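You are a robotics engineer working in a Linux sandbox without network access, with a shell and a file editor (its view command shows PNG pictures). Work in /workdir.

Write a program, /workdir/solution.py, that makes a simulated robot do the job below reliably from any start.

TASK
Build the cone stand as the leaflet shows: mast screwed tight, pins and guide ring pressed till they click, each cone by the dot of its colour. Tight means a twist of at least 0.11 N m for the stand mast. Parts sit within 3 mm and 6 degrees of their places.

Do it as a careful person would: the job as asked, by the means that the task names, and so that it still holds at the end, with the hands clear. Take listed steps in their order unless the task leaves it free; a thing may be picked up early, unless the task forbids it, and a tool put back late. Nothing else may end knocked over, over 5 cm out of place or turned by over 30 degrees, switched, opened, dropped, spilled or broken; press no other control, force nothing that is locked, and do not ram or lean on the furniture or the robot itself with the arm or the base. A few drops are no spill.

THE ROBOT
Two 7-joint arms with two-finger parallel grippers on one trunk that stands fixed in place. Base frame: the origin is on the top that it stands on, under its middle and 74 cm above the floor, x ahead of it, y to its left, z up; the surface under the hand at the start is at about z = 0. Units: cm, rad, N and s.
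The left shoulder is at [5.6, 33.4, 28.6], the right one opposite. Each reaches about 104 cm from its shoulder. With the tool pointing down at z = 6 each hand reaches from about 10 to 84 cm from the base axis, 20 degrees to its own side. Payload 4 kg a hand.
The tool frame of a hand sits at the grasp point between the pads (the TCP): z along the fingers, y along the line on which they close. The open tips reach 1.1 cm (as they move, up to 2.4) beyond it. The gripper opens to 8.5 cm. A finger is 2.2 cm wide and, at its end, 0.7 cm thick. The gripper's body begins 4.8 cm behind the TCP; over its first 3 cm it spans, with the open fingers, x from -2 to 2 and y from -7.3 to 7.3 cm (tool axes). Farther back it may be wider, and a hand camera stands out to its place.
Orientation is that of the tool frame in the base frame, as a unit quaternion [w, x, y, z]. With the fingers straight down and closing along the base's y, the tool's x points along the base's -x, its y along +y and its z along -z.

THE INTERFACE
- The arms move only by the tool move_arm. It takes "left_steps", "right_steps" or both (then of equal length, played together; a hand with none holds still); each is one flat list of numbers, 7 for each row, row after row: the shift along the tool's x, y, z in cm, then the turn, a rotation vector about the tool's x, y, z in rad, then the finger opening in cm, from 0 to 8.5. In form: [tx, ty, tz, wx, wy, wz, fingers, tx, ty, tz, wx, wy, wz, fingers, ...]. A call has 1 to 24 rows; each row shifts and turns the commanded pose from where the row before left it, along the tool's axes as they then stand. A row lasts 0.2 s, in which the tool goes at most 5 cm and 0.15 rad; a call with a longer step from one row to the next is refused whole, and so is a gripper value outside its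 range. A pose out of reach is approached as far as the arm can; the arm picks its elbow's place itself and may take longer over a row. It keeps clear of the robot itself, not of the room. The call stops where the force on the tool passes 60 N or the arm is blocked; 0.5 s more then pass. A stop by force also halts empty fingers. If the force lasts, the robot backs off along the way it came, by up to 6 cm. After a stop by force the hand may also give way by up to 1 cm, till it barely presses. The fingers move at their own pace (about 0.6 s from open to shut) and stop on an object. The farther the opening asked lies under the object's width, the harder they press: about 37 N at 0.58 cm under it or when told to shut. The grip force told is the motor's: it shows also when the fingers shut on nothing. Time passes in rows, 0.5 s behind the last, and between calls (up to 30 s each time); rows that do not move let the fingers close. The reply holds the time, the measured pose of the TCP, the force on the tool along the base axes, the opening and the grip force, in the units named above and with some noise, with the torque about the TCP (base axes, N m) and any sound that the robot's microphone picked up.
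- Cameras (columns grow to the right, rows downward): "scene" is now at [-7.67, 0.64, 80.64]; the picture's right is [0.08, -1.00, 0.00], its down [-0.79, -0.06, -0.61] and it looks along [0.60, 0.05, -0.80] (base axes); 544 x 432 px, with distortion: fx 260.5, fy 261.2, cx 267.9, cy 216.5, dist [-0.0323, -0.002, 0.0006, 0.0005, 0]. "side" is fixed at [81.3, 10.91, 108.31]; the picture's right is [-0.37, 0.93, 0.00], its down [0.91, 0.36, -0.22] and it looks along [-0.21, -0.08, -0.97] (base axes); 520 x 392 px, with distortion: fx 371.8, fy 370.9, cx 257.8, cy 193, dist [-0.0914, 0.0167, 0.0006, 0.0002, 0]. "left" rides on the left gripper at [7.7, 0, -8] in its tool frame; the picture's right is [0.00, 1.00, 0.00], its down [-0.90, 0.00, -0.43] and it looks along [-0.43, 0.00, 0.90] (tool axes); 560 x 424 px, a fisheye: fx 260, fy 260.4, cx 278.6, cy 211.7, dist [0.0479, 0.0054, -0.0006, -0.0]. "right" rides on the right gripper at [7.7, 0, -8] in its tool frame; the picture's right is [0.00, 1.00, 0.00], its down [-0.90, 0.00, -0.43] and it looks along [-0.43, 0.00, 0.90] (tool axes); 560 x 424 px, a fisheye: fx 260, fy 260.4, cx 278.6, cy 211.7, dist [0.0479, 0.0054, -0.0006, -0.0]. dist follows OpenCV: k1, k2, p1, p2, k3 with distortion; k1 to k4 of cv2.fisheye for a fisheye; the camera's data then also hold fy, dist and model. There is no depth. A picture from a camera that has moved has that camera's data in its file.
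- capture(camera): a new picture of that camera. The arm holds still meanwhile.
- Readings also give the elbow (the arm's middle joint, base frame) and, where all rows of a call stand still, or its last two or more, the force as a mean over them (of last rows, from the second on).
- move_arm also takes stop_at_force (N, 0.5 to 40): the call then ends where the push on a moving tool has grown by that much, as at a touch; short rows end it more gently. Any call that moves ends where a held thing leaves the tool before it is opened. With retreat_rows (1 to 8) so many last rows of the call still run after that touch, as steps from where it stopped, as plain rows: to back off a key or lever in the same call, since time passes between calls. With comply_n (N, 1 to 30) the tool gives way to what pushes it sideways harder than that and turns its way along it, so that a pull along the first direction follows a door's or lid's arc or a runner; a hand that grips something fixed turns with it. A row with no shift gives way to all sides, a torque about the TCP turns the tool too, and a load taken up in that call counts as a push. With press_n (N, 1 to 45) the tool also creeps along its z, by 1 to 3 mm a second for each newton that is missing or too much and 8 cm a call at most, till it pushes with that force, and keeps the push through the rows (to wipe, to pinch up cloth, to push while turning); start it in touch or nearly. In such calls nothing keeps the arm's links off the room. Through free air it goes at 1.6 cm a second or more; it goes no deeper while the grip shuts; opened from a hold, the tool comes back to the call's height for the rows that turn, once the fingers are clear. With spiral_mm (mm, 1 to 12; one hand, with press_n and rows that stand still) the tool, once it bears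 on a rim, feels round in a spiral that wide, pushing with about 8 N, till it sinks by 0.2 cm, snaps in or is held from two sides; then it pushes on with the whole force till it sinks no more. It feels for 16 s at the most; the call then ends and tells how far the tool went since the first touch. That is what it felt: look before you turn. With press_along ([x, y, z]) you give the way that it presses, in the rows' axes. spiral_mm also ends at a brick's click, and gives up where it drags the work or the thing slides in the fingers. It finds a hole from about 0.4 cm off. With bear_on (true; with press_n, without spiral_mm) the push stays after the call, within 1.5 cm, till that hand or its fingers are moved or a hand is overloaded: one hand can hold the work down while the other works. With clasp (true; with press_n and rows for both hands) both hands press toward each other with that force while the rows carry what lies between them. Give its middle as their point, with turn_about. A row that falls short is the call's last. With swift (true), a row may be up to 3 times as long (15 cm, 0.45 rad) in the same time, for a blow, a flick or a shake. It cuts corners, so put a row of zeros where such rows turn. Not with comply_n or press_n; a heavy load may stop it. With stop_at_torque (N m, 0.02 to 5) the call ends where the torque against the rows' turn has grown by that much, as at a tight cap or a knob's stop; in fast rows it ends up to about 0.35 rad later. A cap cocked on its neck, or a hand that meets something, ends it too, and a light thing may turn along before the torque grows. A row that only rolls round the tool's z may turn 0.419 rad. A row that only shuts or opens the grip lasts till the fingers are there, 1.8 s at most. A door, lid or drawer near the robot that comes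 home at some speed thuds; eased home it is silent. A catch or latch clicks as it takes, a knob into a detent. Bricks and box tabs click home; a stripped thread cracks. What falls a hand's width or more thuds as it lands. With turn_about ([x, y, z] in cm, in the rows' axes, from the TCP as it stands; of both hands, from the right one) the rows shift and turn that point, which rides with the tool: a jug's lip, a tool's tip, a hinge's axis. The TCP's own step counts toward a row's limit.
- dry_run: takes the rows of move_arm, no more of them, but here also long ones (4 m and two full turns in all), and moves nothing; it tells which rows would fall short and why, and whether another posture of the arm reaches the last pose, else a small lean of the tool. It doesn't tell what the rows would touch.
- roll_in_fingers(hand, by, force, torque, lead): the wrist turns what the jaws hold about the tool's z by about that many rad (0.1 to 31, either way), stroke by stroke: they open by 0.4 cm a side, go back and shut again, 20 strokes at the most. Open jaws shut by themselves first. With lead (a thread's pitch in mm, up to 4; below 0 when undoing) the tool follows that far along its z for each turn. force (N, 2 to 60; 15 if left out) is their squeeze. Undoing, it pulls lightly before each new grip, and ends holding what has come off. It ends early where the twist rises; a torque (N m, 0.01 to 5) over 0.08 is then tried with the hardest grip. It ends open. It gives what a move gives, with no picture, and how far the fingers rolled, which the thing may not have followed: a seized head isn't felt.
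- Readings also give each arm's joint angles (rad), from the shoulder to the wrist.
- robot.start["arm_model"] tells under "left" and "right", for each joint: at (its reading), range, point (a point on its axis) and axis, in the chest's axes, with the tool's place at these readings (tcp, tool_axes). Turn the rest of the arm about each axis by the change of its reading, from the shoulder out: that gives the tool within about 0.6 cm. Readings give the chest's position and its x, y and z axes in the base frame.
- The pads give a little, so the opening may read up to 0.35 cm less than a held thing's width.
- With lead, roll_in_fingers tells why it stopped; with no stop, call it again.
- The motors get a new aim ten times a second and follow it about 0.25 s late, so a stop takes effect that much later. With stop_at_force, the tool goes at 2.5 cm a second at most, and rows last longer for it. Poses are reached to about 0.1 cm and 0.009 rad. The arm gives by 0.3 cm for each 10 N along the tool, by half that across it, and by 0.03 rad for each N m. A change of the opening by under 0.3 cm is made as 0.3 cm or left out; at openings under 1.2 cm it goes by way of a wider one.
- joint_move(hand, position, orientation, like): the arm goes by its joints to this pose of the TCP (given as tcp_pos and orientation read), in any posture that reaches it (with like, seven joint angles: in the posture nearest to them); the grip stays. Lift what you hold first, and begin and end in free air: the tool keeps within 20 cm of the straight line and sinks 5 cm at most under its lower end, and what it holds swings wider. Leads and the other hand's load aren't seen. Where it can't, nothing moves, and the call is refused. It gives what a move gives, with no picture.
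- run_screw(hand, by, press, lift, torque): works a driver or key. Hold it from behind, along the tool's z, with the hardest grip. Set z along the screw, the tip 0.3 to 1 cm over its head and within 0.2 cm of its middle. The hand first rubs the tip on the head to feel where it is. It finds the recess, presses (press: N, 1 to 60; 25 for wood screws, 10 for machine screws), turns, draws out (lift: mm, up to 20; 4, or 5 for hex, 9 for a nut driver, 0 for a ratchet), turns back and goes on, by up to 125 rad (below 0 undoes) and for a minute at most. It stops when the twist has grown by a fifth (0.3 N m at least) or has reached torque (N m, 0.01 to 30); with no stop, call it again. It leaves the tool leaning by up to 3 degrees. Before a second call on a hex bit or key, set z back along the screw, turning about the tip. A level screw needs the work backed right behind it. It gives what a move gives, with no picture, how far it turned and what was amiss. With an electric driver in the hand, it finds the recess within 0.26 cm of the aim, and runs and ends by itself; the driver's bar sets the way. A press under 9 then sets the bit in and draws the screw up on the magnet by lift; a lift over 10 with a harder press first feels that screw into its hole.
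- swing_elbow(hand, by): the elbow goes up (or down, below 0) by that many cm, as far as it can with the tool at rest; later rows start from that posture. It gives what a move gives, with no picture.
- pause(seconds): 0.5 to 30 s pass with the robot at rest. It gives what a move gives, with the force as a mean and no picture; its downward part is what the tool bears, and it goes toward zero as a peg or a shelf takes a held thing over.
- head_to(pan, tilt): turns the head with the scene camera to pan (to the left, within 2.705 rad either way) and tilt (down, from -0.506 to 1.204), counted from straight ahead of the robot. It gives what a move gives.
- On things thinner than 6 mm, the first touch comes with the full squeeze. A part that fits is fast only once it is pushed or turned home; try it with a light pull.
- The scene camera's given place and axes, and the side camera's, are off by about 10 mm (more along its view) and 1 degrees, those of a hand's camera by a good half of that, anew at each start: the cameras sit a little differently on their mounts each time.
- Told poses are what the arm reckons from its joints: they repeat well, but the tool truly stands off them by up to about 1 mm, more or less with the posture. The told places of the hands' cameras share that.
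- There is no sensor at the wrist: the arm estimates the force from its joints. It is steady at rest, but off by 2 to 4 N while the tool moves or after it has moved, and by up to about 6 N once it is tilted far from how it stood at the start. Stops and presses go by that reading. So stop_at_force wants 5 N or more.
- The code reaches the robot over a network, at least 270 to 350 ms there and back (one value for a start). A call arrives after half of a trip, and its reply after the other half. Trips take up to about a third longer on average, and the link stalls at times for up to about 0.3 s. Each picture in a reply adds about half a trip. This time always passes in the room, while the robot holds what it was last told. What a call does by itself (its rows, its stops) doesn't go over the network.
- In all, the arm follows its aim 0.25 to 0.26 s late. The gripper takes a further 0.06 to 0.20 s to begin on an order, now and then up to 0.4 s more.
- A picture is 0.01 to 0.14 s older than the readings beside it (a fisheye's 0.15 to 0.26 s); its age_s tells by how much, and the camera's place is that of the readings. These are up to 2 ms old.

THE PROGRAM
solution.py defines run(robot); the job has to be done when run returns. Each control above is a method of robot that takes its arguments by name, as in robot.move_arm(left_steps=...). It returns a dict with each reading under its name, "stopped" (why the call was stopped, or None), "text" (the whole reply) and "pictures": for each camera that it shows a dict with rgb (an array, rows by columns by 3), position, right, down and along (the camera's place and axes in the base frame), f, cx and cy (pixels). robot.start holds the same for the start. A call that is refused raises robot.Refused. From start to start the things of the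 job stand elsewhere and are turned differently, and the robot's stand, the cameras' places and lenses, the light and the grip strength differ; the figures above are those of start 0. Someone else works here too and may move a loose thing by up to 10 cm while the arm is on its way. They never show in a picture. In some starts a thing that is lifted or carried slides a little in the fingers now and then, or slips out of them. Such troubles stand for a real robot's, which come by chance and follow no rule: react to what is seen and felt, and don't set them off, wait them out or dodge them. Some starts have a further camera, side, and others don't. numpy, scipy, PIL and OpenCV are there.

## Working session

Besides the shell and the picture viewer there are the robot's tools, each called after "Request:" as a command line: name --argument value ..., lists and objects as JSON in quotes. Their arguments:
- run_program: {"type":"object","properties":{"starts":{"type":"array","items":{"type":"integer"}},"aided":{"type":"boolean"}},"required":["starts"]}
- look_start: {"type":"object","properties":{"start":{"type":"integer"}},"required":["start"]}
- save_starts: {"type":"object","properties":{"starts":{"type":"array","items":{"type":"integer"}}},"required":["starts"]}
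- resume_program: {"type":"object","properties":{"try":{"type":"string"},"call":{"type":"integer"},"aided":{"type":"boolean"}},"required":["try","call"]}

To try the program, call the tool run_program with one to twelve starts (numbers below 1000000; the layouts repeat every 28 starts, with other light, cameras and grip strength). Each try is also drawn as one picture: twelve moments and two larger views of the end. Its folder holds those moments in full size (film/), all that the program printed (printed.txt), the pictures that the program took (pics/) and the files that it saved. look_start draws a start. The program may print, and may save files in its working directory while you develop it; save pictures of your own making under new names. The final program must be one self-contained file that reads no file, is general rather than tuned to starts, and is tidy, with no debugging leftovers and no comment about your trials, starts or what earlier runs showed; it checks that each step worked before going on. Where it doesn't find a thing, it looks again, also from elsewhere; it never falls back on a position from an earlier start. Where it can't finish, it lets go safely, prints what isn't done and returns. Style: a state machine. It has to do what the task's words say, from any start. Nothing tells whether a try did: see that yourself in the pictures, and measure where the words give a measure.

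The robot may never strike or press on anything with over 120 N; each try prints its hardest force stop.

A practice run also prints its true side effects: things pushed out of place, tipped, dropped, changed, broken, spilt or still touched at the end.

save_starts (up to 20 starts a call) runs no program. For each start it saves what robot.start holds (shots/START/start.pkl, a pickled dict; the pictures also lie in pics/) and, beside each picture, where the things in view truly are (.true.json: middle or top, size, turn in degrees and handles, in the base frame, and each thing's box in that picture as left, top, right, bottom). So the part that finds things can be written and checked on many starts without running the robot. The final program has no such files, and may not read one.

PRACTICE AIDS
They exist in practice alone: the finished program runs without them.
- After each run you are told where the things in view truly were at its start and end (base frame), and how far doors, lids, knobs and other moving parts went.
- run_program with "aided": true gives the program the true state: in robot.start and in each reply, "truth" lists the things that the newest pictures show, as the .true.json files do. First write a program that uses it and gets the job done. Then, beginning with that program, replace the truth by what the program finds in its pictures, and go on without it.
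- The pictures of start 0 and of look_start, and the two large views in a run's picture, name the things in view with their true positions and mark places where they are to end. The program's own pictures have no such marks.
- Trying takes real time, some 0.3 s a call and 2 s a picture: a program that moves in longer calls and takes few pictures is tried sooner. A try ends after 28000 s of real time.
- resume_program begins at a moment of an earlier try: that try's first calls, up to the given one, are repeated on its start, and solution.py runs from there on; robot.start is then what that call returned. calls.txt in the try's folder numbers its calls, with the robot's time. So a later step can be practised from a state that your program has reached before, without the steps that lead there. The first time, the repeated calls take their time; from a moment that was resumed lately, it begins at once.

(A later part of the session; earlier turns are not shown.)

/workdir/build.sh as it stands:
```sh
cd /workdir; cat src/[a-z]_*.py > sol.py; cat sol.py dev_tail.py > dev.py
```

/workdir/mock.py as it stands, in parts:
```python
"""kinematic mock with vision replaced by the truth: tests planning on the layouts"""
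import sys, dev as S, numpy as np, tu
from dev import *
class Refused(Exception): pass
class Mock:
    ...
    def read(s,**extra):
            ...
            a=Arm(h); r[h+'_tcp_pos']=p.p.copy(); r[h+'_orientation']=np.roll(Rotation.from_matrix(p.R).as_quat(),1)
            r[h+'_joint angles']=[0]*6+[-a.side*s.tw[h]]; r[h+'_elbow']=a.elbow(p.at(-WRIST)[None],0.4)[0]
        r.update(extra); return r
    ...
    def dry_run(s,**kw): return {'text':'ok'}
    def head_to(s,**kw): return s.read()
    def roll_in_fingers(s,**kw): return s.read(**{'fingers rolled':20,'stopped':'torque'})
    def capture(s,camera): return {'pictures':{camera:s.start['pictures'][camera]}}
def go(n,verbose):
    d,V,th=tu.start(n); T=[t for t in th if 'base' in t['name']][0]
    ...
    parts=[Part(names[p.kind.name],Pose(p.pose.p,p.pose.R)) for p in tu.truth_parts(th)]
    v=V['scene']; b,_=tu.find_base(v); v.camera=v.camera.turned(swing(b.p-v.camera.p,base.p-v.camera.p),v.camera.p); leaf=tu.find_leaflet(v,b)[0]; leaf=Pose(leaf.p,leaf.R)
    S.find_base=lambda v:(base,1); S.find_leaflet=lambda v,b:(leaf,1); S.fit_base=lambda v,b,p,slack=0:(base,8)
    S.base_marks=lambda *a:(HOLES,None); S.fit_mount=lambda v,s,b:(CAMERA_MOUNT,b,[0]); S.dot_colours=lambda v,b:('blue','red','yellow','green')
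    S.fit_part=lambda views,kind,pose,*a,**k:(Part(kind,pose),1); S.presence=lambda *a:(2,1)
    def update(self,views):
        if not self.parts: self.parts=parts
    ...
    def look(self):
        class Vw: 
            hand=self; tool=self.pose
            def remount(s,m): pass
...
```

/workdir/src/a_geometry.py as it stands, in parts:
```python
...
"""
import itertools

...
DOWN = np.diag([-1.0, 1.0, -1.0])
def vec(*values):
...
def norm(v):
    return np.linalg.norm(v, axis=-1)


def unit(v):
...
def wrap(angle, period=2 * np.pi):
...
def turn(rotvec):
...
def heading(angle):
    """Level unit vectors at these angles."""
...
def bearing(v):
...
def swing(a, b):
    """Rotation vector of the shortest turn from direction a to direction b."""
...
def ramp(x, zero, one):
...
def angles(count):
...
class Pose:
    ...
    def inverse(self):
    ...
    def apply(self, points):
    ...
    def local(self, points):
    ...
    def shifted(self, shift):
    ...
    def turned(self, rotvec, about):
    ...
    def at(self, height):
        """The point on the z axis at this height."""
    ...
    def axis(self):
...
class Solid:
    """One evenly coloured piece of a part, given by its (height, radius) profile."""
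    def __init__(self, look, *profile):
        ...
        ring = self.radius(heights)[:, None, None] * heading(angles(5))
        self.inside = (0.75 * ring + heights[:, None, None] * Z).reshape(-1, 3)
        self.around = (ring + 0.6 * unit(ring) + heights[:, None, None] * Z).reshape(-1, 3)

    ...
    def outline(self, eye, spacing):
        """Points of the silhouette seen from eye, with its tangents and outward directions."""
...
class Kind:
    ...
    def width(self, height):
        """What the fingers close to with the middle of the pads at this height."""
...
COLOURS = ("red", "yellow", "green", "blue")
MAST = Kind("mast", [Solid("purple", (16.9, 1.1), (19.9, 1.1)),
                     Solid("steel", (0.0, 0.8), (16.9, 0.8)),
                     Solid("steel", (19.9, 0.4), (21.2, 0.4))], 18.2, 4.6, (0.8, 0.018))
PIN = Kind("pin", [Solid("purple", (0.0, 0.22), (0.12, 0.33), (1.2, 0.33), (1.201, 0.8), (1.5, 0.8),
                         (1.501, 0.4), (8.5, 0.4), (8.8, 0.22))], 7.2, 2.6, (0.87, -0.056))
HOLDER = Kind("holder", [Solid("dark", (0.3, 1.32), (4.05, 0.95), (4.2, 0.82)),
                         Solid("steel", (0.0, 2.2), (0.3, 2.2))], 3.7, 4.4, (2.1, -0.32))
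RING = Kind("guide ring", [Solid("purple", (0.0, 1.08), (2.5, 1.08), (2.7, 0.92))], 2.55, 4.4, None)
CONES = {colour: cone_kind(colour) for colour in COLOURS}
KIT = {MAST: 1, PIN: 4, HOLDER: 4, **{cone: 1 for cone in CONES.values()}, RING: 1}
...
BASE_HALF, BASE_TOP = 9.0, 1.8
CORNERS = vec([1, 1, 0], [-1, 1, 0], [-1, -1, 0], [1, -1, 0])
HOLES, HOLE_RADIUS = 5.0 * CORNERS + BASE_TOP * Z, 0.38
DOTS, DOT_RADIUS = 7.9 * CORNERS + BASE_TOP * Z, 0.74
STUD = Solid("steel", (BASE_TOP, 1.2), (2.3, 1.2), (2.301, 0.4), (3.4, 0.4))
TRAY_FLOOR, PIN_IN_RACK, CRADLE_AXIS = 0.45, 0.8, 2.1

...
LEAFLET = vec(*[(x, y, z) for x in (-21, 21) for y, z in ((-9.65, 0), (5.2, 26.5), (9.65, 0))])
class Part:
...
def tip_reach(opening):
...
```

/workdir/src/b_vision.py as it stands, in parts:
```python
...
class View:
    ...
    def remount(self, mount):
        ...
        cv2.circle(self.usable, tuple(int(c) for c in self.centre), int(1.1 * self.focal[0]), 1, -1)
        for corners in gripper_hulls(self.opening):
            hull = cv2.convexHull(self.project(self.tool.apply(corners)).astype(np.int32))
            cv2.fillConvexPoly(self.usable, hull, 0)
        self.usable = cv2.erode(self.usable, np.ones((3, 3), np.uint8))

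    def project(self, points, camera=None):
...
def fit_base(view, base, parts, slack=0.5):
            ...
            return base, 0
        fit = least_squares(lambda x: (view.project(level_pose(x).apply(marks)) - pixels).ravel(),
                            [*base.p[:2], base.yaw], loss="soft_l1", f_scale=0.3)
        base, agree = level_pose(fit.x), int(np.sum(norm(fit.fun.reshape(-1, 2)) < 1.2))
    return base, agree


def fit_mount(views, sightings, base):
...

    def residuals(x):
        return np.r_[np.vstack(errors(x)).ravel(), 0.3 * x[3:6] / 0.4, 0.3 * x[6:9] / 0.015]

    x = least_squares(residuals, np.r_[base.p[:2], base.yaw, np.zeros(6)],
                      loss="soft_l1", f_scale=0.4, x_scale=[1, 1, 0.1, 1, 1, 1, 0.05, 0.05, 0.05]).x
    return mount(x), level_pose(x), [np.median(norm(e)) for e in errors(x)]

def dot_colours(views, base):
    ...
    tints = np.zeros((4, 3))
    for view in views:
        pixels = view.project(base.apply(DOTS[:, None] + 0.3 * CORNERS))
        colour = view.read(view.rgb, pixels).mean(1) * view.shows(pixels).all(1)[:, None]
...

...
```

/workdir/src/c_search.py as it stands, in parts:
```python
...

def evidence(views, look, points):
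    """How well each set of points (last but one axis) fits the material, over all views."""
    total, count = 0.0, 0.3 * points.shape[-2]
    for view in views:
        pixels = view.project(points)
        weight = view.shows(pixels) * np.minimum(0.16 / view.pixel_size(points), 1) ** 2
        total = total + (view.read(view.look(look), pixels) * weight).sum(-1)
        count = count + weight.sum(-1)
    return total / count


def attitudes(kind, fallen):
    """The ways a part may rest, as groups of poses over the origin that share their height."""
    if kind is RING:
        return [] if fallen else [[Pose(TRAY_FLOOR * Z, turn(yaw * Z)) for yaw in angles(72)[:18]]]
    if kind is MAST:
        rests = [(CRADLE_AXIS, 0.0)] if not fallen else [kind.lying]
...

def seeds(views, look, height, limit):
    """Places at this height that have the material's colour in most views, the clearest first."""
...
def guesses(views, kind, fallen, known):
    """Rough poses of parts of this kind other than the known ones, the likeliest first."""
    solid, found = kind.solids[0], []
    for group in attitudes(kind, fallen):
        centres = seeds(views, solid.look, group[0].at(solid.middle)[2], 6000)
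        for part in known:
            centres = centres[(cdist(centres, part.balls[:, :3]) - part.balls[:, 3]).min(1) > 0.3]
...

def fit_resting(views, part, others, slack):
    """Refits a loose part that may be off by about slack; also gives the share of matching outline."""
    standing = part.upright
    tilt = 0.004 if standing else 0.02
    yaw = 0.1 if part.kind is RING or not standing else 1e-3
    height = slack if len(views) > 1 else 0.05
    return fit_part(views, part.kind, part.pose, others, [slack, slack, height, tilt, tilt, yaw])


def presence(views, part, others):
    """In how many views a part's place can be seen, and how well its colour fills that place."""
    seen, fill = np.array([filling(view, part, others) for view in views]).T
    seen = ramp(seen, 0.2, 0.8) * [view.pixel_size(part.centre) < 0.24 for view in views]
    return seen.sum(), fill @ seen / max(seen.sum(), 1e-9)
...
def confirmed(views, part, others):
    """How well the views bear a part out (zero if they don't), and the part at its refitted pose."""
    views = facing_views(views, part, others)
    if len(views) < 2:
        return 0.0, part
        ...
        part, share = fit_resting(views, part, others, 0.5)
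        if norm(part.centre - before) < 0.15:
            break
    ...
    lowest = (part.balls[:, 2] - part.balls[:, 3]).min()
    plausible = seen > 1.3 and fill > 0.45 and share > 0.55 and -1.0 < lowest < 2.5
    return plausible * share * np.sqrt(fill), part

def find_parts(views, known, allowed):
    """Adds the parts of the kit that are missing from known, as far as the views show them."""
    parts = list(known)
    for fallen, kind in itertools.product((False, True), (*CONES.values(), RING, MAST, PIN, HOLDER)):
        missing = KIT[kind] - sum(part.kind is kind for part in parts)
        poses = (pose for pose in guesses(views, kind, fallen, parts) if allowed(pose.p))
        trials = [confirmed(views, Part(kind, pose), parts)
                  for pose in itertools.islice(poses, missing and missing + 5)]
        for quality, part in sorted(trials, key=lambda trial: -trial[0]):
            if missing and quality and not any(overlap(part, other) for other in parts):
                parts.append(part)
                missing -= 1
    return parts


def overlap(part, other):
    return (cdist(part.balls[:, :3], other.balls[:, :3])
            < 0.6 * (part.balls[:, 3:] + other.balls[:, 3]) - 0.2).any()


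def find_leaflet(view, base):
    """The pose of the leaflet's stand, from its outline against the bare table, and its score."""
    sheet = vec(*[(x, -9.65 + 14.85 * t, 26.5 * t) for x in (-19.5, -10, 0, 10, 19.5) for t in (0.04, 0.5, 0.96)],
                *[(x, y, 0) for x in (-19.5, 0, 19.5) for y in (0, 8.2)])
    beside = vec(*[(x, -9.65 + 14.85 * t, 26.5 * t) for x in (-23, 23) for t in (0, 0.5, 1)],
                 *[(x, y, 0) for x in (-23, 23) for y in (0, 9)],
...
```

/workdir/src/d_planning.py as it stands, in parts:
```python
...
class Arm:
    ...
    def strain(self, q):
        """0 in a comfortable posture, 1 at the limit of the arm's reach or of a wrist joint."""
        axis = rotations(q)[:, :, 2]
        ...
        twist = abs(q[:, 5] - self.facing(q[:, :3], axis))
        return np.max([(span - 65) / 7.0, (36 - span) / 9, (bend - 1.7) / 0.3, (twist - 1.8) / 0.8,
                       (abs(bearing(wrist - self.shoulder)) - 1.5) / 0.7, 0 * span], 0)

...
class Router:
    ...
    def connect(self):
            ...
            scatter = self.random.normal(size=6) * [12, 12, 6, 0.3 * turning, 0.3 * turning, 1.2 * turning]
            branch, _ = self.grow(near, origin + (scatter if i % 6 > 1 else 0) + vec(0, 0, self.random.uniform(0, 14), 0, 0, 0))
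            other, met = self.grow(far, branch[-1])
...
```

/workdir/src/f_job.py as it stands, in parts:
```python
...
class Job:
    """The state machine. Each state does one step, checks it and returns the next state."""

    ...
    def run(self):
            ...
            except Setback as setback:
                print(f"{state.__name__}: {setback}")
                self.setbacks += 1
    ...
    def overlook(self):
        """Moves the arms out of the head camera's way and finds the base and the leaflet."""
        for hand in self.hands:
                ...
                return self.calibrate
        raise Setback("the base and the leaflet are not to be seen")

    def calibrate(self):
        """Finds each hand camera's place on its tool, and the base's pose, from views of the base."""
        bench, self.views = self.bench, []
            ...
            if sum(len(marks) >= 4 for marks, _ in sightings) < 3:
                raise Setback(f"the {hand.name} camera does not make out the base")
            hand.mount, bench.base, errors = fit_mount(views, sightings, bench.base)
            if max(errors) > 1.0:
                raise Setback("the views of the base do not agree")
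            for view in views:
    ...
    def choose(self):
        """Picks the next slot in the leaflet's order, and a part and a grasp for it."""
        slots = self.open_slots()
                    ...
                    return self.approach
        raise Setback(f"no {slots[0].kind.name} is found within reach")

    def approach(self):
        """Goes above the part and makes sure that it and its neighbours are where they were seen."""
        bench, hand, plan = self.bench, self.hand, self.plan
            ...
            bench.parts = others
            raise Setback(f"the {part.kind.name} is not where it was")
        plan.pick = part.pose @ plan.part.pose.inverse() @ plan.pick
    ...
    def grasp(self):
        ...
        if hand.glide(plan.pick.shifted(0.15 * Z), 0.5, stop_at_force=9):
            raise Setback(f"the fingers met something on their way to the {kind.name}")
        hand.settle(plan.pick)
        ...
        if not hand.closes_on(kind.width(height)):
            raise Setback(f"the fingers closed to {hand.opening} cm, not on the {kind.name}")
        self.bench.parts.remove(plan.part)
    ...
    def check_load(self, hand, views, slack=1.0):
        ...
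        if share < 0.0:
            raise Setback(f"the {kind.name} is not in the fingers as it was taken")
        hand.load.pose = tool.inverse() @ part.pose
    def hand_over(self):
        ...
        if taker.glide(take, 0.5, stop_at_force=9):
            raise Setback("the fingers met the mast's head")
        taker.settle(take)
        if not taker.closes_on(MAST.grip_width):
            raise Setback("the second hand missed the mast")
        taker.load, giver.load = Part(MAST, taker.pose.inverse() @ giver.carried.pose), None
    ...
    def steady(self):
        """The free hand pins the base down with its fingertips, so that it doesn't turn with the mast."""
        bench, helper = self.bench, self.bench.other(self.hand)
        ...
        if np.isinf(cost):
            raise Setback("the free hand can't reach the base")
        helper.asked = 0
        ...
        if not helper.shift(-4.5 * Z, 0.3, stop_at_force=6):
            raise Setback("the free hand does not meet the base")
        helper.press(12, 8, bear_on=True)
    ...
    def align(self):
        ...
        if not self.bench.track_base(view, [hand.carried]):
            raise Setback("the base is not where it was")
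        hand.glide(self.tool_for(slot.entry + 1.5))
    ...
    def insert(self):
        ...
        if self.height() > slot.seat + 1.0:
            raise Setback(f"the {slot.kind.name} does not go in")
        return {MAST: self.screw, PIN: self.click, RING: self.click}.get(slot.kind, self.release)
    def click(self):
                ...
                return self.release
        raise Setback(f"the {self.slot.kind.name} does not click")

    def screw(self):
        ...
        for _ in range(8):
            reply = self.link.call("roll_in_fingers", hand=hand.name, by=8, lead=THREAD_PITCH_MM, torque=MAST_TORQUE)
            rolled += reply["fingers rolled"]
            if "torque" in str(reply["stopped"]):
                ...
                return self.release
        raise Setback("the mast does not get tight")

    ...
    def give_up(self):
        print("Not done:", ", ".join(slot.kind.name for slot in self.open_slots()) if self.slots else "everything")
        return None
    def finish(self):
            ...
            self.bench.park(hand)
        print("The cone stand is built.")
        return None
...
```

View /workdir/v.png

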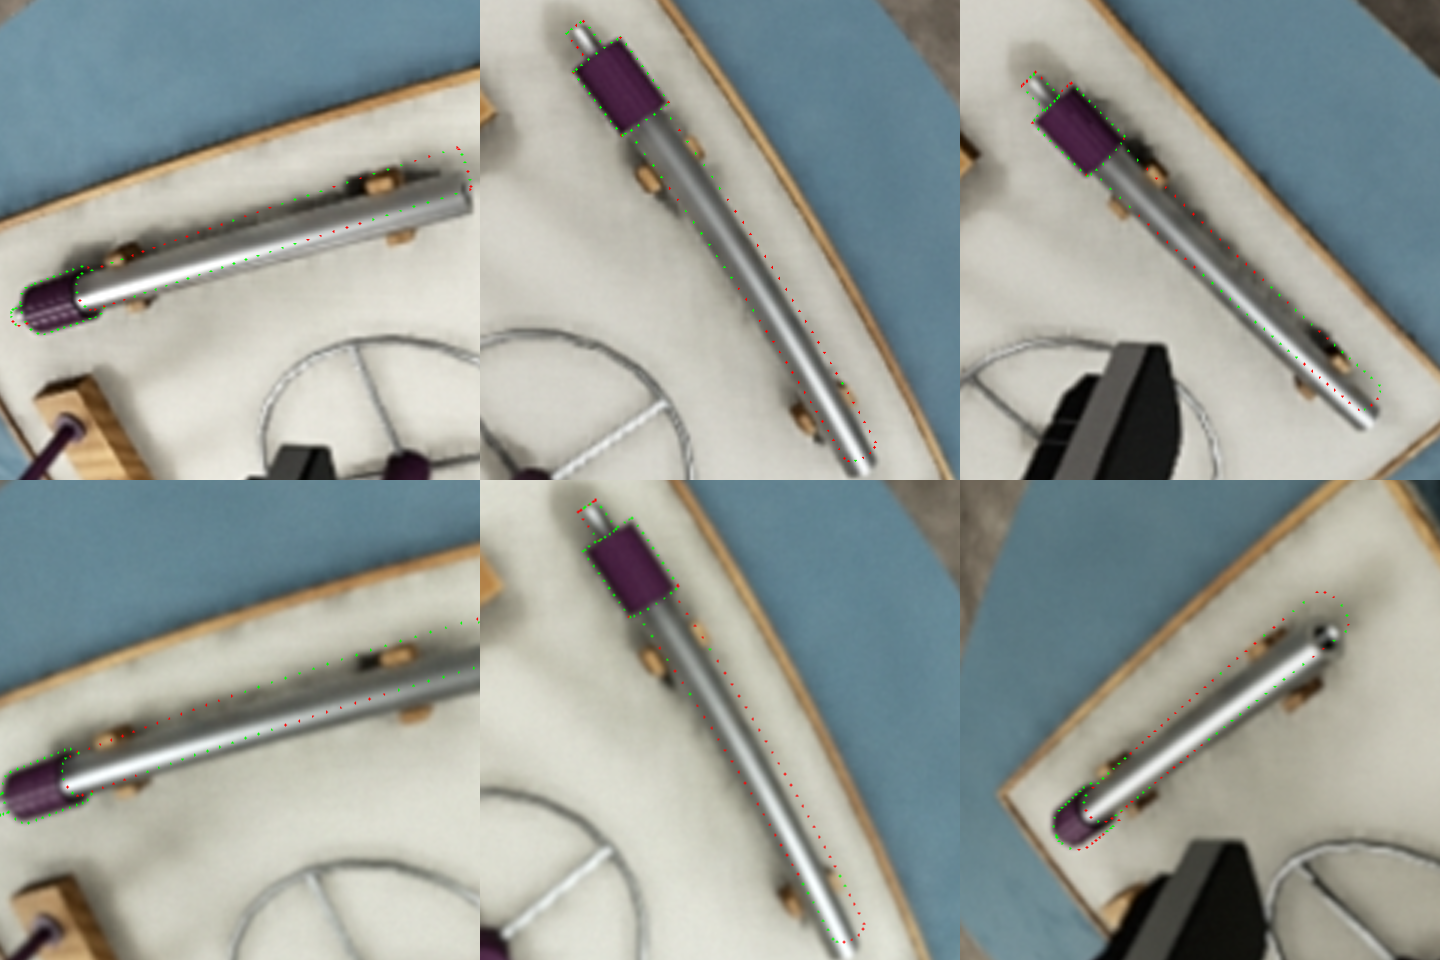

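```bash
cd /workdir; export OMP_NUM_THREADS=1 OPENBLAS_NUM_THREADS=1; python3 - <<'E'
s=open('src/a_geometry.py').read()
s=s.replace("    return np.linalg.norm(v, axis=-1)","    return np.sqrt(np.einsum(\"...i,...i\", v, v))")
s=s.replace('''        self.inside = (0.75''','''        self.skin = (self.r[:, None, None] * heading(angles(12)) + self.h[:, None, None] * Z).reshape(-1, 3)
        self.inside = (0.75''')
open('src/a_geometry.py','w').write(s)
s=open('src/b_vision.py').read()
s=s.replace('''        for corners in gripper_hulls(self.opening):
            hull = cv2.convexHull(self.project(self.tool.apply(corners)).astype(np.int32))
            cv2.fillConvexPoly(self.usable, hull, 0)
        self.usable = cv2.erode(self.usable, np.ones((3, 3), np.uint8))
''','''        self.mask_gripper(self.tool, self.opening)

    def mask_gripper(self, tool, opening):
        usable = self.without([tool.apply(corners) for corners in gripper_hulls(opening)])
        self.usable = cv2.erode(usable, np.ones((3, 3), np.uint8))

    def without(self, bodies):
        """The usable pixels that none of these convex bodies covers."""
        mask = self.usable.copy()
        for corners in bodies:
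            if np.all(self.camera.local(corners)[:, 2] > -3):
                cv2.fillConvexPoly(mask, cv2.convexHull(self.project(corners).astype(np.int32)), 0)
        return mask
''')
open('src/b_vision.py','w').write(s)
s=open('src/c_search.py').read()
a=s.index('def evidence('); b=s.index('def attitudes(')
s=s[:a]+'''def evidence(views, look, points):
    """How well each set of points (last but one axis) fits the material, over views with their masks."""
    total, count = 0.0, 0.3 * points.shape[-2]
    for view, mask in views:
        image = np.dstack([view.look(look) * mask, mask]).astype(np.float32)
        weight = np.minimum(0.16 / view.pixel_size(points), 1) ** 2
        sums = (view.read(image, view.project(points)) * weight[..., None]).sum(-2)
        total, count = total + sums[..., 0], count + sums[..., 1]
    return total / count


'''+s[b:]
s=s.replace('''    for view in views:
        rows, columns = np.nonzero((view.look(look) * view.usable)[::2, ::2] > 0.5)''','''    for view, mask in views:
        rows, columns = np.nonzero((view.look(look) * mask)[::2, ::2] > 0.5)''')
s=s.replace('''    solid, found = kind.solids[0], []
''','''    solid, found = kind.solids[0], []
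    bodies = [part.pose.apply(piece.skin) for part in known for piece in part.kind.solids]
    views = [(view, view.without(bodies)) for view in views]
''')
a=s.index('def fit_resting('); b=s.index('def presence(')
s=s[:a]+'''def fit_resting(views, part, others, slack):
    """Refits a loose part that may be off by about slack; also gives the share of matching outline."""
    kind, pose = part.kind, part.pose
    height = slack / 2 if len(views) > 1 else 0.03
    yaw = 0.1 if kind is RING else 1e-3 if part.upright else slack / kind.length
    veers = [0] if part.upright else vec(0, -1, 1, -2, 2) * yaw
    pivot = pose.at(kind.solids[0].middle)
    fits = [fit_part(views, kind, pose.turned(veer * Z, pivot), others, [slack, slack, height, 1e-3, 1e-3, yaw])
            for veer in veers]
    return max(fits, key=lambda fit: fit[1])


'''+s[b:]
s=s.replace('''        if norm(part.centre - before) < 0.15:''','''        if share < 0.4 or norm(part.centre - before) < 0.15:''')
s=s.replace('''    views = facing_views(views, part, others)
    if len(views) < 2:''','''    views = facing_views(views, part, others)
    if len(views) < 2 or presence(views, part, others)[1] < 0.2:''')
a=s.index('def find_parts('); b=s.index('def overlap(')
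s=s[:a]+'''def find_parts(views, known, allowed):
    """Adds the parts of the kit that are missing from known, as far as the views show them."""
    parts = list(known)
    for fallen, kind in itertools.product((False, True), (*CONES.values(), RING, MAST, PIN, HOLDER)):
        missing, trials = KIT[kind] - sum(part.kind is kind for part in parts), []
        poses = (pose for pose in guesses(views, kind, fallen, parts) if allowed(pose.p))
        for pose in itertools.islice(poses, missing and missing + 8):
            quality, part = confirmed(views, Part(kind, pose), parts)
            trials = distinct(trials + [(quality, part)], parts)[:missing]
            if len(trials) == missing and trials[-1][0] > 0.68:
                break
        parts += [part for _, part in trials]
    return parts


def distinct(trials, known):
    """The confirmed trials that get in the way of no known part and of no better trial, the best first."""
    kept = []
    for quality, part in sorted(trials, key=lambda trial: -trial[0]):
        if quality and not any(overlap(part, other) for other in known + [trial[1] for trial in kept]):
            kept.append((quality, part))
    return kept


'''+s[b:]
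open('src/c_search.py','w').write(s)
E
sh build.sh; (python3 t16.py 28 2 31 5 36 37 > o1.txt &  python3 t16.py 40 44 45 46 49 51 > o2.txt; wait); cat o1.txt o2.txt
```

```text
28 14 17s ho:0.1/-0.2 ho:0.0/-0.2 ma:0.2/-0.1 | worst true 0.65 false []
2 14 12s ho:0.1/-0.2 pi:0.2/0.0 gu:0.2/-0.1 | worst true 0.60 false []
31 14 12s ye:0.0/0.2 pi:0.2/-0.0 gu:0.2/-0.1 | worst true 0.64 false []
5 14 14s  | worst true 0.63 false []
36 14 13s  | worst true 0.60 false []
37 14 11s ho:0.2/-0.1 ho:0.1/-0.2 gr:0.0/0.2 | worst true 0.60 false []
40 14 18s  | worst true 0.63 false []
44 14 11s ma:0.2/-0.0 | worst true 0.68 false []
45 14 14s ho:0.0/-0.2 ho:0.1/-0.2 | worst true 0.63 false []
46 14 13s ma:0.2/-0.0 | worst true 0.60 false []
49 14 13s ye:0.1/0.2 | worst true 0.71 false []
51 14 13s ho:0.2/-0.2 | worst true 0.61 false []
```

```bash
cd /workdir; export OMP_NUM_THREADS=1 OPENBLAS_NUM_THREADS=1; cp -r src src_v1; python3 - <<'E'
s=open('src/a_geometry.py').read()
s=s.replace("(8.8, 0.22))], 7.2, 2.6,","(8.8, 0.22))], 3.85, 2.6,")
s=s.replace("(2.7, 0.92))], 2.55, 4.4, None)","(2.7, 0.92))], 2.6, 4.4, None)")
s=s.replace('''STUD = Solid("steel", (BASE_TOP, 1.2), (2.3, 1.2), (2.301, 0.4), (3.4, 0.4))\n''','')
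open('src/a_geometry.py','w').write(s)

s=open('src/b_vision.py').read()
s=s.replace('''        fit = least_squares(lambda x: (view.project(level_pose(x).apply(marks)) - pixels).ravel(),
                            [*base.p[:2], base.yaw], loss="soft_l1", f_scale=0.3)
        base, agree = level_pose(fit.x), int(np.sum(norm(fit.fun.reshape(-1, 2)) < 1.2))''','''
        def residuals(x):
            return np.r_[(view.project(level_pose(x).apply(marks)) - pixels).ravel(), 40 * (x[2] - base.yaw)]

        fit = least_squares(residuals, [*base.p[:2], base.yaw], loss="soft_l1", f_scale=0.3)
        base, agree = level_pose(fit.x), int(np.sum(norm(fit.fun[:-1].reshape(-1, 2)) < 1.5))''')
s=s.replace("0.3 * x[3:6] / 0.4,","0.3 * x[3:6] / 0.6,")
open('src/b_vision.py','w').write(s)

s=open('src/c_search.py').read()
a=s.index('def attitudes('); b=s.index('def seeds(')
s=s[:a]+'''def attitudes(kind, astray):
    """The ways a part may rest, as groups of poses over the origin that share their height."""
    if kind is MAST:
        standing, lying = ([TRAY_FLOOR, 2.6], [kind.lying]) if astray else ([], [(CRADLE_AXIS, 0.0)])
    elif not astray:
        standing, lying = [PIN_IN_RACK if kind is PIN else TRAY_FLOOR], []
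    elif kind is RING:
        standing, lying = [BASE_TOP], []
    else:
        standing, lying = [BASE_TOP], [(kind.lying[0] + level, kind.lying[1]) for level in (0.2, BASE_TOP)]
    spins = angles(72)[:18] if kind is RING else [0.0]
    return ([[Pose(height * Z, turn(spin * Z)) for spin in spins] for height in standing]
            + [[Pose(height * Z, turn(yaw * Z) @ turn((np.pi / 2 - rise) * Y))
                for yaw in angles(int(7 * kind.length))] for height, rise in lying])


'''+s[b:]
s=s.replace('fallen','astray').replace("-1.0 < lowest < 2.5","-1.0 < lowest < 3.0")
open('src/c_search.py','w').write(s)

s=open('src/d_planning.py').read()
s=s.replace('''        """0 in a comfortable posture, 1 at the limit of the arm's reach or of a wrist joint."""''','''        """0 in a comfortable posture, 1 at the limit of reach or of a joint, or with the upper arm plumb."""''')
s=s.replace('''        return np.max([(span - 65) / 7.0, (36 - span) / 9, (bend - 1.7) / 0.3, (twist - 1.8) / 0.8,
                       (abs(bearing(wrist - self.shoulder)) - 1.5) / 0.7, 0 * span], 0)''','''        azimuth = bearing(wrist - self.shoulder)
        forward = np.sum((self.elbow(wrist, 0.0) - self.shoulder) * heading(azimuth), -1) / UPPER_ARM
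        return np.max([(span - 65) / 7.0, (36 - span) / 9, (bend - 1.7) / 0.3, (twist - 1.8) / 0.8,
                       (abs(azimuth) - 1.5) / 0.7, (0.3 - forward) / 0.24, 0 * span], 0)''')
s=s.replace('''    if kind is RING:
        grasp = Pose(R=turn(np.pi / 4 * Z)) @ grasp
''','')
s=s.replace('''            branch, _ = self.grow(near, origin + (scatter if i % 6 > 1 else 0) + vec(0, 0, self.random.uniform(0, 14), 0, 0, 0))''','''            lift = vec(0, 0, self.random.uniform(0, 14), 0, 0, 0)
            branch, _ = self.grow(near, origin + lift + scatter * (i % 6 > 1))''')
open('src/d_planning.py','w').write(s)
E
cat > src/e_hand.py <<'E'


# ---------------------------------------------------------------------------- the hands

class Setback(Exception):
    """A step did not go as planned."""


class NoWay(Setback):
    """There is no clear way to a pose; nothing has moved."""


class Link:
    """The robot and its latest readings."""

    def __init__(self, robot):
        self.robot, self.readings = robot, robot.start

    def call(self, control, **arguments):
        try:
            self.readings = getattr(self.robot, control)(**arguments)
        except self.robot.Refused as refusal:
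            raise Setback(f"{control} was refused: {refusal}") from refusal
        return self.readings

    def picture(self, camera):
        return self.robot.capture(camera=camera)["pictures"][camera]


class Hand(Arm):
    def __init__(self, link, name):
        super().__init__(name)
        self.link, self.name = link, name
        self.mount = CAMERA_MOUNT
        self.asked = min(self.opening, 8.5)
        self.load = None                    # the part in the fingers, posed in the tool frame
        self.camera_offset = told_camera(link.readings["pictures"][name]).p - (self.pose @ CAMERA_MOUNT).p
        self.parking = Pose((36, 62 * self.side, 33), turn((np.pi + 0.75 * self.side) * Z) @ DOWN)

    def reading(self, name):
        return self.link.readings[f"{self.name}_{name}"]

    @property
    def pose(self):
        R = Rotation.from_quat(np.roll(self.reading("orientation"), -1)).as_matrix()
        return Pose(self.reading("tcp_pos"), R)

    @property
    def opening(self):
        return self.reading("opening")

    @property
    def here(self):
        return self.coordinates([self.pose], -self.side * self.reading("joint angles")[6])[0]

    @property
    def carried(self):
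        """The load, posed in the robot's frame."""
        return Part(self.load.kind, self.pose @ self.load.pose)

    @property
    def holding(self):
        return self.asked == 0 and self.opening > 0.4

    @property
    def wound_up(self):
        """Whether the shoulder has turned over into the posture in which it soon meets its stop."""
        joints = self.reading("joint angles")
        return joints[1] < 0 or abs(joints[0]) > 2.2

    def tool_balls(self):
        if self.load:
            return np.vstack([gripper_balls(self.opening), self.load.balls])
        return np.unique(np.vstack([gripper_balls(self.opening), gripper_balls(self.asked)]), axis=0)

    def body(self):
        return self.balls(self.here[None], self.tool_balls(), np.array(self.reading("elbow")))[0]

    def look(self):
        picture = self.link.picture(self.name)
        tool = told_camera(picture).shifted(-self.camera_offset) @ CAMERA_MOUNT.inverse()
        return View(picture, self, tool, self.opening)

    def steps(self, poses):
        """The rows that lead from where the tool is through these poses."""
        moves = [a.inverse() @ b for a, b in zip([self.pose] + poses, poses)]
        rows = [[*move.p, *Rotation.from_matrix(move.R).as_rotvec(), self.asked] for move in moves]
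        return {f"{self.name}_steps": np.ravel(rows).tolist()}

    def follow(self, poses, **options):
        """Moves through the poses. Returns whether a touch that was asked for ended the move."""
        for i in range(0, len(poses), 24):
            stopped = self.link.call("move_arm", **self.steps(poses[i:i + 24]), **options)["stopped"]
            if self.load and not self.holding:
                raise Setback(f"the {self.load.kind.name} has left the fingers")
            if stopped and not options:
                raise Setback(f"the {self.name} arm was stopped: {stopped}")
            if stopped:
                return True
        return False

    def glide(self, goal, step=2.0, **options):
        """Goes straight to a nearby pose."""
        start = self.here
        end = self.coordinates([goal], self.twist(start[None])[0])[0]
        return self.follow(poses_of(between(start, end, step, 0.1)), **options)

    def shift(self, shift, step=2.0, **options):
        shares = np.linspace(0, 1, int(norm(shift) / step) + 2)[1:]
        return self.follow([self.pose.shifted(share * shift) for share in shares], **options)

    def centre(self, point, goal):
        """Shifts the tool until this point of its frame is at the goal, as nearly as the arm can."""
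        for _ in range(3):
            miss = goal - self.pose.apply(point)
            coarse = abs(miss) > [0.056, 0.056, 0.1]
            if not coarse.any():
                break
            self.shift(miss * coarse)

    def in_reach(self, route):
        count = 24 // (len(route) - 1)
        q = np.vstack([np.linspace(a, b, count + 1)[1:] for a, b in zip(route, route[1:])])
        try:
            return "fall short" not in self.link.robot.dry_run(**self.steps(poses_of(q)))["text"]
        except self.link.robot.Refused:
            return False

    def travel(self, goal, obstacles):
        """Goes round the obstacles to a pose."""
        router = Router(self, self.here, self.coordinates([goal])[0], self.tool_balls(), obstacles)
        route = next(filter(self.in_reach, router.routes()), None)
        if route is None:
            raise NoWay(f"the {self.name} hand finds no clear way to {goal.p.round()}")
        legs = [between(a, b, 3.0 if self.load else 4.3, 0.13) for a, b in zip(route, route[1:])]
        self.follow(poses_of(np.vstack([np.vstack([leg, leg[-1]]) for leg in legs])))
        if norm(self.pose.p - goal.p) > 1.0 or norm(self.pose.R - goal.R).max() > 0.08:
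            raise Setback(f"the {self.name} hand fell short of {goal.p.round()}")

    def unwind(self):
        """Takes the plain posture at the parking place."""
        orientation = np.roll(Rotation.from_matrix(self.parking.R).as_quat(), 1)
        self.link.call("joint_move", hand=self.name, position=self.parking.p.tolist(),
                       orientation=orientation.tolist(), like=[-0.75 * self.side, 0.3, 0, 1.5, 0, 1.3, 0])

    def grip(self, opening):
        self.asked = opening
        self.follow([self.pose] * 2)

    def closes_on(self, width):
        self.grip(0)
        return abs(self.opening - width) < 0.45

    def press(self, force, rows=6, **options):
        """Pushes straight down on the spot."""
        self.follow([self.pose] * rows, press_n=force, press_along=(-self.pose.R[2]).tolist(), **options)

    @staticmethod
    def viewpoints(aim, distance, leans, aside=0.0):
        """Tool poses at these leans from which the camera has aim this far ahead and to its right."""
        sight = CAMERA_MOUNT.p + distance * vec(-0.3, 0, 0.954) + aside * Y
        spins = turn(angles(16)[:, None] * Z) @ DOWN
        return [Pose(aim - R @ sight, R) for lean in leans for R in turn(lean) @ spins]
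E
cat > src/f_bench.py <<'E'


# ---------------------------------------------------------------------------- the bench

class Slot:
    """Where a part belongs on the base: the heights of its lower end as it enters and once it is home."""

    def __init__(self, step, kind, place, entry, seat):
        self.step, self.kind, self.place, self.entry, self.seat = step, kind, place * [1, 1, 0], entry, seat

    def pose(self, base, height=None):
        return base @ Pose(self.place + (self.seat if height is None else height) * Z)

    def travel(self):
        """From the seat up to where the part hovers before it goes in."""
        return (self.entry + 2.2 - self.seat) * Z

    def holds(self, part, base):
        """Whether a part is on its way into this slot already."""
        place = self.pose(base).local(part.pose.p)
        return (part.kind is self.kind and part.pose.tilt < 0.15 and norm(place[:2]) < 0.35
                and -0.6 < place[2] < self.entry - self.seat - 0.2)


def leaflet_slots(colours):
    return ([Slot(0, MAST, 0 * Z, 3.4, 2.3)]
            + [Slot(1, PIN, hole, BASE_TOP, 0.6) for hole in HOLES]
            + [Slot(2, HOLDER, hole, 9.4, 2.1) for hole in HOLES]
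            + [Slot(3, CONES[colour], hole, 9.4, 2.4) for hole, colour in zip(HOLES, colours)]
            + [Slot(4, RING, 0 * Z, 23.5, 22.2)])


class Bench:
    """What is known of the things on the table, and the hands' ways between them."""

    def __init__(self, hands):
        self.hands = hands
        self.base = self.leaflet = None
        self.parts = []
        self.unseen = 27.0                  # height of the tallest thing whose place isn't known

    def other(self, hand):
        return self.hands[self.hands[0] is hand]

    def loose(self):
        return [part for part in self.parts if part.slot is None]

    def built(self):
        return [part for part in self.parts if part.slot]

    def others(self, part):
        return [other for other in self.parts if other is not part]

    def complete(self):
        return len(self.parts) + sum(bool(hand.load) for hand in self.hands) >= sum(KIT.values())

    def beside_leaflet(self, point):
        return np.any(abs(self.leaflet.local(point)[:2]) > [21, 9.65])

    def obstacles(self, hand, without=(), floor=-9.0, other_parked=False, base=True):
        other = self.other(hand)
        body = (other.balls(other.coordinates([other.parking]), gripper_balls(8.5))[0]
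                if other_parked else other.body())
        balls = [ROBOT_BALLS, body] + [part.balls for part in self.parts if part not in without]
        blocks = [below(max(floor, self.unseen))]
        if self.leaflet:
            blocks.append(block(self.leaflet.apply(LEAFLET), 1.5))
        if self.base and base:
            plate = np.vstack([BASE_HALF * CORNERS + z * Z for z in (0, BASE_TOP)])
            blocks.append(block(self.base.apply(plate)))
        return Obstacles(balls, blocks)

    def travel(self, hand, goal):
        hand.travel(goal, self.obstacles(hand, floor=2.0))

    def park(self, hand):
        if norm(hand.pose.p - hand.parking.p) > 2:
            self.travel(hand, hand.parking)
        if hand.wound_up and not hand.load:
            hand.unwind()

    def view_from(self, hand, poses, costs):
        """The hand's view from the cheapest of these poses that it can get to, or None."""
        for i in np.argsort(costs)[:min(2, np.isfinite(costs).sum())]:
            try:
                self.travel(hand, poses[i])
                return hand.look()
            except NoWay:
                continue
        return None

    def look_at(self, aim, distance, hand=None, twist=None, aside=0.0):
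        """A hand camera's view of a point from above, or None if no hand can get there."""
        for hand in [hand] if hand else sorted(self.hands, key=lambda hand: norm(hand.shoulder - aim)):
            across = unit(np.cross(aim - hand.shoulder, Z))
            poses = hand.viewpoints(aim, distance, np.outer([0, 0.3, 0.6, -0.3, -0.6], across), aside)
            q = hand.coordinates(poses)
            obstacles = self.obstacles(hand, floor=5.0, other_parked=True)
            costs = hand.stance(poses, 0 * Z, hand.tool_balls(), obstacles) + 2 * norm(q[:, 3:5])
            costs += 0.3 * abs(q[:, 5] - hand.here[5]) if twist is None else 3 * abs(hand.twist(q) - twist)
            if np.isfinite(costs.min()):
                if norm((self.other(hand).pose.p - aim)[:2]) < 42:
                    self.park(self.other(hand))
                return self.view_from(hand, poses, costs)
        return None

    def look_across(self, aim, first):
        """The other hand's view of a point, as nearly across the first view as can be, or None."""
        hand = self.other(first.hand)
        across = heading(bearing(aim - hand.shoulder) - np.pi / 2 + vec(0, -0.6, 0.6, -1.2, 1.2))
        poses = hand.viewpoints(aim, 27, np.vstack([0.6 * across, 0.9 * across]))
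        obstacles = self.obstacles(hand, floor=2.0)
        sights = unit(np.array([pose.apply(CAMERA_MOUNT.p) for pose in poses]) - aim)
        lines = aim + sights[:, None] * np.arange(4.5, 24, 1.5)[:, None]
        gaps = obstacles.gaps(np.concatenate([lines, 0 * lines[..., :1]], -1))
        costs = hand.stance(poses, 0 * Z, hand.tool_balls(), obstacles) + 8 * ramp(gaps, 1.2, 0)
        costs += 6 * np.maximum(sights @ unit(first.camera.p - aim), 0.3) ** 2
        view = self.view_from(hand, poses, costs)
        if view:
            view.mask_gripper(first.tool, first.opening)
        return view

    def move_base(self, base):
        for part in self.built():
            part.pose = base @ self.base.inverse() @ part.pose
        self.base = base

    def base_in(self, view, covers=(), by_mast=False):
        """The base's pose as a view shows it, by its marks or else by its mast; None if it isn't there."""
        parts = self.parts + list(covers)
        base, agree = fit_base(view, self.base, parts)
        mast = next((part for part in self.built() if part.kind is MAST), None)
        if mast and (by_mast or agree < 2):
            others = [part for part in parts if part is not mast]
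            start = base @ self.base.inverse() @ mast.pose
            fitted, share = fit_part([view], MAST, start, others, [0.2, 0.2, 0.01, 1e-3, 1e-3, 1e-3])
            seen, fill = presence([view], fitted, others)
            if share > 0.5 and seen > 0.2 and fill > 0.5:
                return base.shifted((fitted.pose.p - start.p) * [1, 1, 0])
        return base if agree >= 2 else None

    def track_base(self, view, covers=(), by_mast=False):
        """Refits the base in a view; returns whether it was seen there."""
        base = self.base_in(view, covers, by_mast)
        if base:
            self.move_base(base)
        return bool(base)

    def spot_base(self, view):
        """Searches a view for the base, near its known place and turned as nearly as can be like it."""
        base, _ = find_base(view, self.base.p, 13)
        base = level_pose([*base.p[:2], self.base.yaw + wrap(base.yaw - self.base.yaw, np.pi / 2)])
        moved = [Part(part.kind, base @ self.base.inverse() @ part.pose) for part in self.built()]
        base, agree = fit_base(view, base, moved)
        if agree >= 3:
            self.move_base(base)
        return agree >= 3

    def update(self, views):
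        """Drops the loose parts that are no longer in their places, and searches for what is missing."""
        for part in self.loose():
            others = self.others(part)
            seen, fill = presence(views, part, others)
            quality, again = confirmed(views, part, others) if seen > 1.5 else (0, part)
            if quality:
                part.pose = again.pose
            elif seen > 1.5 and fill < 0.6:
                self.parts = others
        self.parts = find_parts(views, self.parts, self.beside_leaflet)


# ---------------------------------------------------------------------------- plans

MAST_MIDDLE = 10.2


class Plan:
    """How a part is taken, and for the lying mast also how it is passed to the other hand."""

    def __init__(self, cost, part, hand, grasp, pick, passing=None):
        self.cost, self.part, self.hand, self.grasp, self.pick = cost, part, hand, grasp, pick
        self.passing = passing              # the tool poses of the giver and of the taker


def cheapest(costs, options):
    return (costs.min(), options[costs.argmin()]) if len(options) else (np.inf, None)


def approach_rise(part, grasp):
    """From the grasp up to where the fingertips are above the part."""
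    top = (part.balls[:, 2] + part.balls[:, 3]).max()
    return max(top + 3.4 - (part.pose @ grasp).p[2], 3.5) * Z if part.upright else 6.0 * Z


def finger_sweep(kind):
    return np.vstack([gripper_balls(kind.grip_width), gripper_balls(kind.opening)])


def in_line(bench, pose):
    """The parts that share a pose's upright axis: those that a part is set onto, or the part itself."""
    return [part for part in bench.parts if part.upright and norm((part.pose.p - pose.p)[:2]) < 0.5]


def placing(bench, hand, slot, grasp):
    """The cost and tool pose of seating a part that is held like this, with the best turn about its axis."""
    kind, seat = slot.kind, slot.pose(bench.base)
    poses = [pose @ grasp for pose in spun(seat, seat_spins(kind))]
    obstacles = bench.obstacles(hand, in_line(bench, seat), other_parked=True)
    costs = hand.stance(poses, slot.travel(), finger_sweep(kind), obstacles)
    if kind is MAST:
        costs += abs(hand.twist(hand.coordinates(poses)) - 1.8)
    return cheapest(costs, poses)


def pickings(bench, hand, part, height, lean):
    """Cost, grasp and tool pose of each way in which a hand can take a part at this lean."""
    obstacles = bench.obstacles(hand, [part] + in_line(bench, part.pose), other_parked=True)
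    for grasp, poses in grasps(part, height, lean):
        costs = hand.stance(poses, approach_rise(part, grasp), finger_sweep(part.kind), obstacles)
        if np.isfinite(costs.min()):
            yield costs.min(), grasp, poses[costs.argmin()]


def direct_plan(bench, slot, parts):
    """The easiest way to bring one of these parts to the slot in a single grasp."""
    best = None
    for lean in [0.0] if slot.kind is MAST else sorted(np.arange(-1.25, 1.3, 0.125), key=abs):
        if best and best.cost < 4 * abs(lean):
            break
        for hand, part in itertools.product(bench.hands, parts):
            for cost, grasp, pick in pickings(bench, hand, part, part.kind.grip_height, lean):
                cost += 4 * abs(lean)
                if not best or cost < best.cost:
                    cost += placing(bench, hand, slot, grasp)[0]
                if cost < (best.cost if best else np.inf):
                    best = Plan(cost, part, hand, grasp, pick)
    return best


def passing_poses(bench, giver, grasp):
    """The cost and both tools' poses for passing the mast on, its head leaning toward the taker."""
    taker, best = bench.other(giver), (np.inf, None)
    second, fingers = grasp_pose(MAST, MAST.grip_height, 0.0), gripper_balls(MAST.opening)
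    for x, y, z, veer in itertools.product((52, 44, 58), (6, -4, 14), (19, 25), (0, -0.5, 0.5)):
        slant = turn((veer + taker.side * np.pi / 2) * Z) @ turn(np.pi / 4 * Y)
        frame = Pose(vec(x, y * giver.side, z) - grasp.p[2] * slant[:, 2], slant)
        gives = [pose @ grasp for pose in spun(frame, [0, np.pi])]
        give = min(gives, key=lambda pose: pose.axis[2])
        obstacles = bench.obstacles(giver, floor=6.0, other_parked=True)
        cost = giver.stance([give], -7 * give.axis, fingers, obstacles)[0]
        if cost < best[0]:
            obstacles = bench.obstacles(taker, floor=6.0, other_parked=True)
            obstacles.groups.append(giver.balls(giver.coordinates([give]), fingers)[0])
            takes = [pose @ second for pose in spun(frame, angles(12))]
            costs = taker.stance(takes, 5 * frame.axis, fingers, obstacles)
            extra, take = cheapest(costs + 0.3 * abs(taker.twist(taker.coordinates(takes)) - 1), takes)
            if cost + extra < best[0]:
                best = (cost + extra, (give, take))
        if best[0] < 1.2:
            break
    return best


def passing_plan(bench, slot, part):
    """One hand takes the lying mast by its middle, the other takes it over by its head."""
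    second = grasp_pose(MAST, MAST.grip_height, 0.0)
    options = [(cost + 3 * abs(lean - np.pi / 2), giver, grasp, pick)
               for giver in bench.hands if np.isfinite(placing(bench, bench.other(giver), slot, second)[0])
               for lean in np.pi / 2 + vec(0, -0.2, 0.2, -0.4, 0.4, 0.6)
               for cost, grasp, pick in pickings(bench, giver, part, MAST_MIDDLE, lean)]
    for cost, giver, grasp, pick in sorted(options, key=lambda option: option[0]):
        extra, passing = passing_poses(bench, giver, grasp)
        if passing:
            return Plan(cost + extra, part, giver, grasp, pick, passing)
    return None


def steadying_pose(bench, hand):
    """A pose with the shut fingertips just over the base near an edge, clear of the screwing hand."""
    poses = []
    for angle, veer, roll in itertools.product(angles(4), (0, -0.6, 0.6), (-np.pi / 2, np.pi / 2, 0)):
        R = bench.base.R @ turn((angle + veer) * Z) @ turn(0.55 * Y) @ turn(roll * Z) @ DOWN
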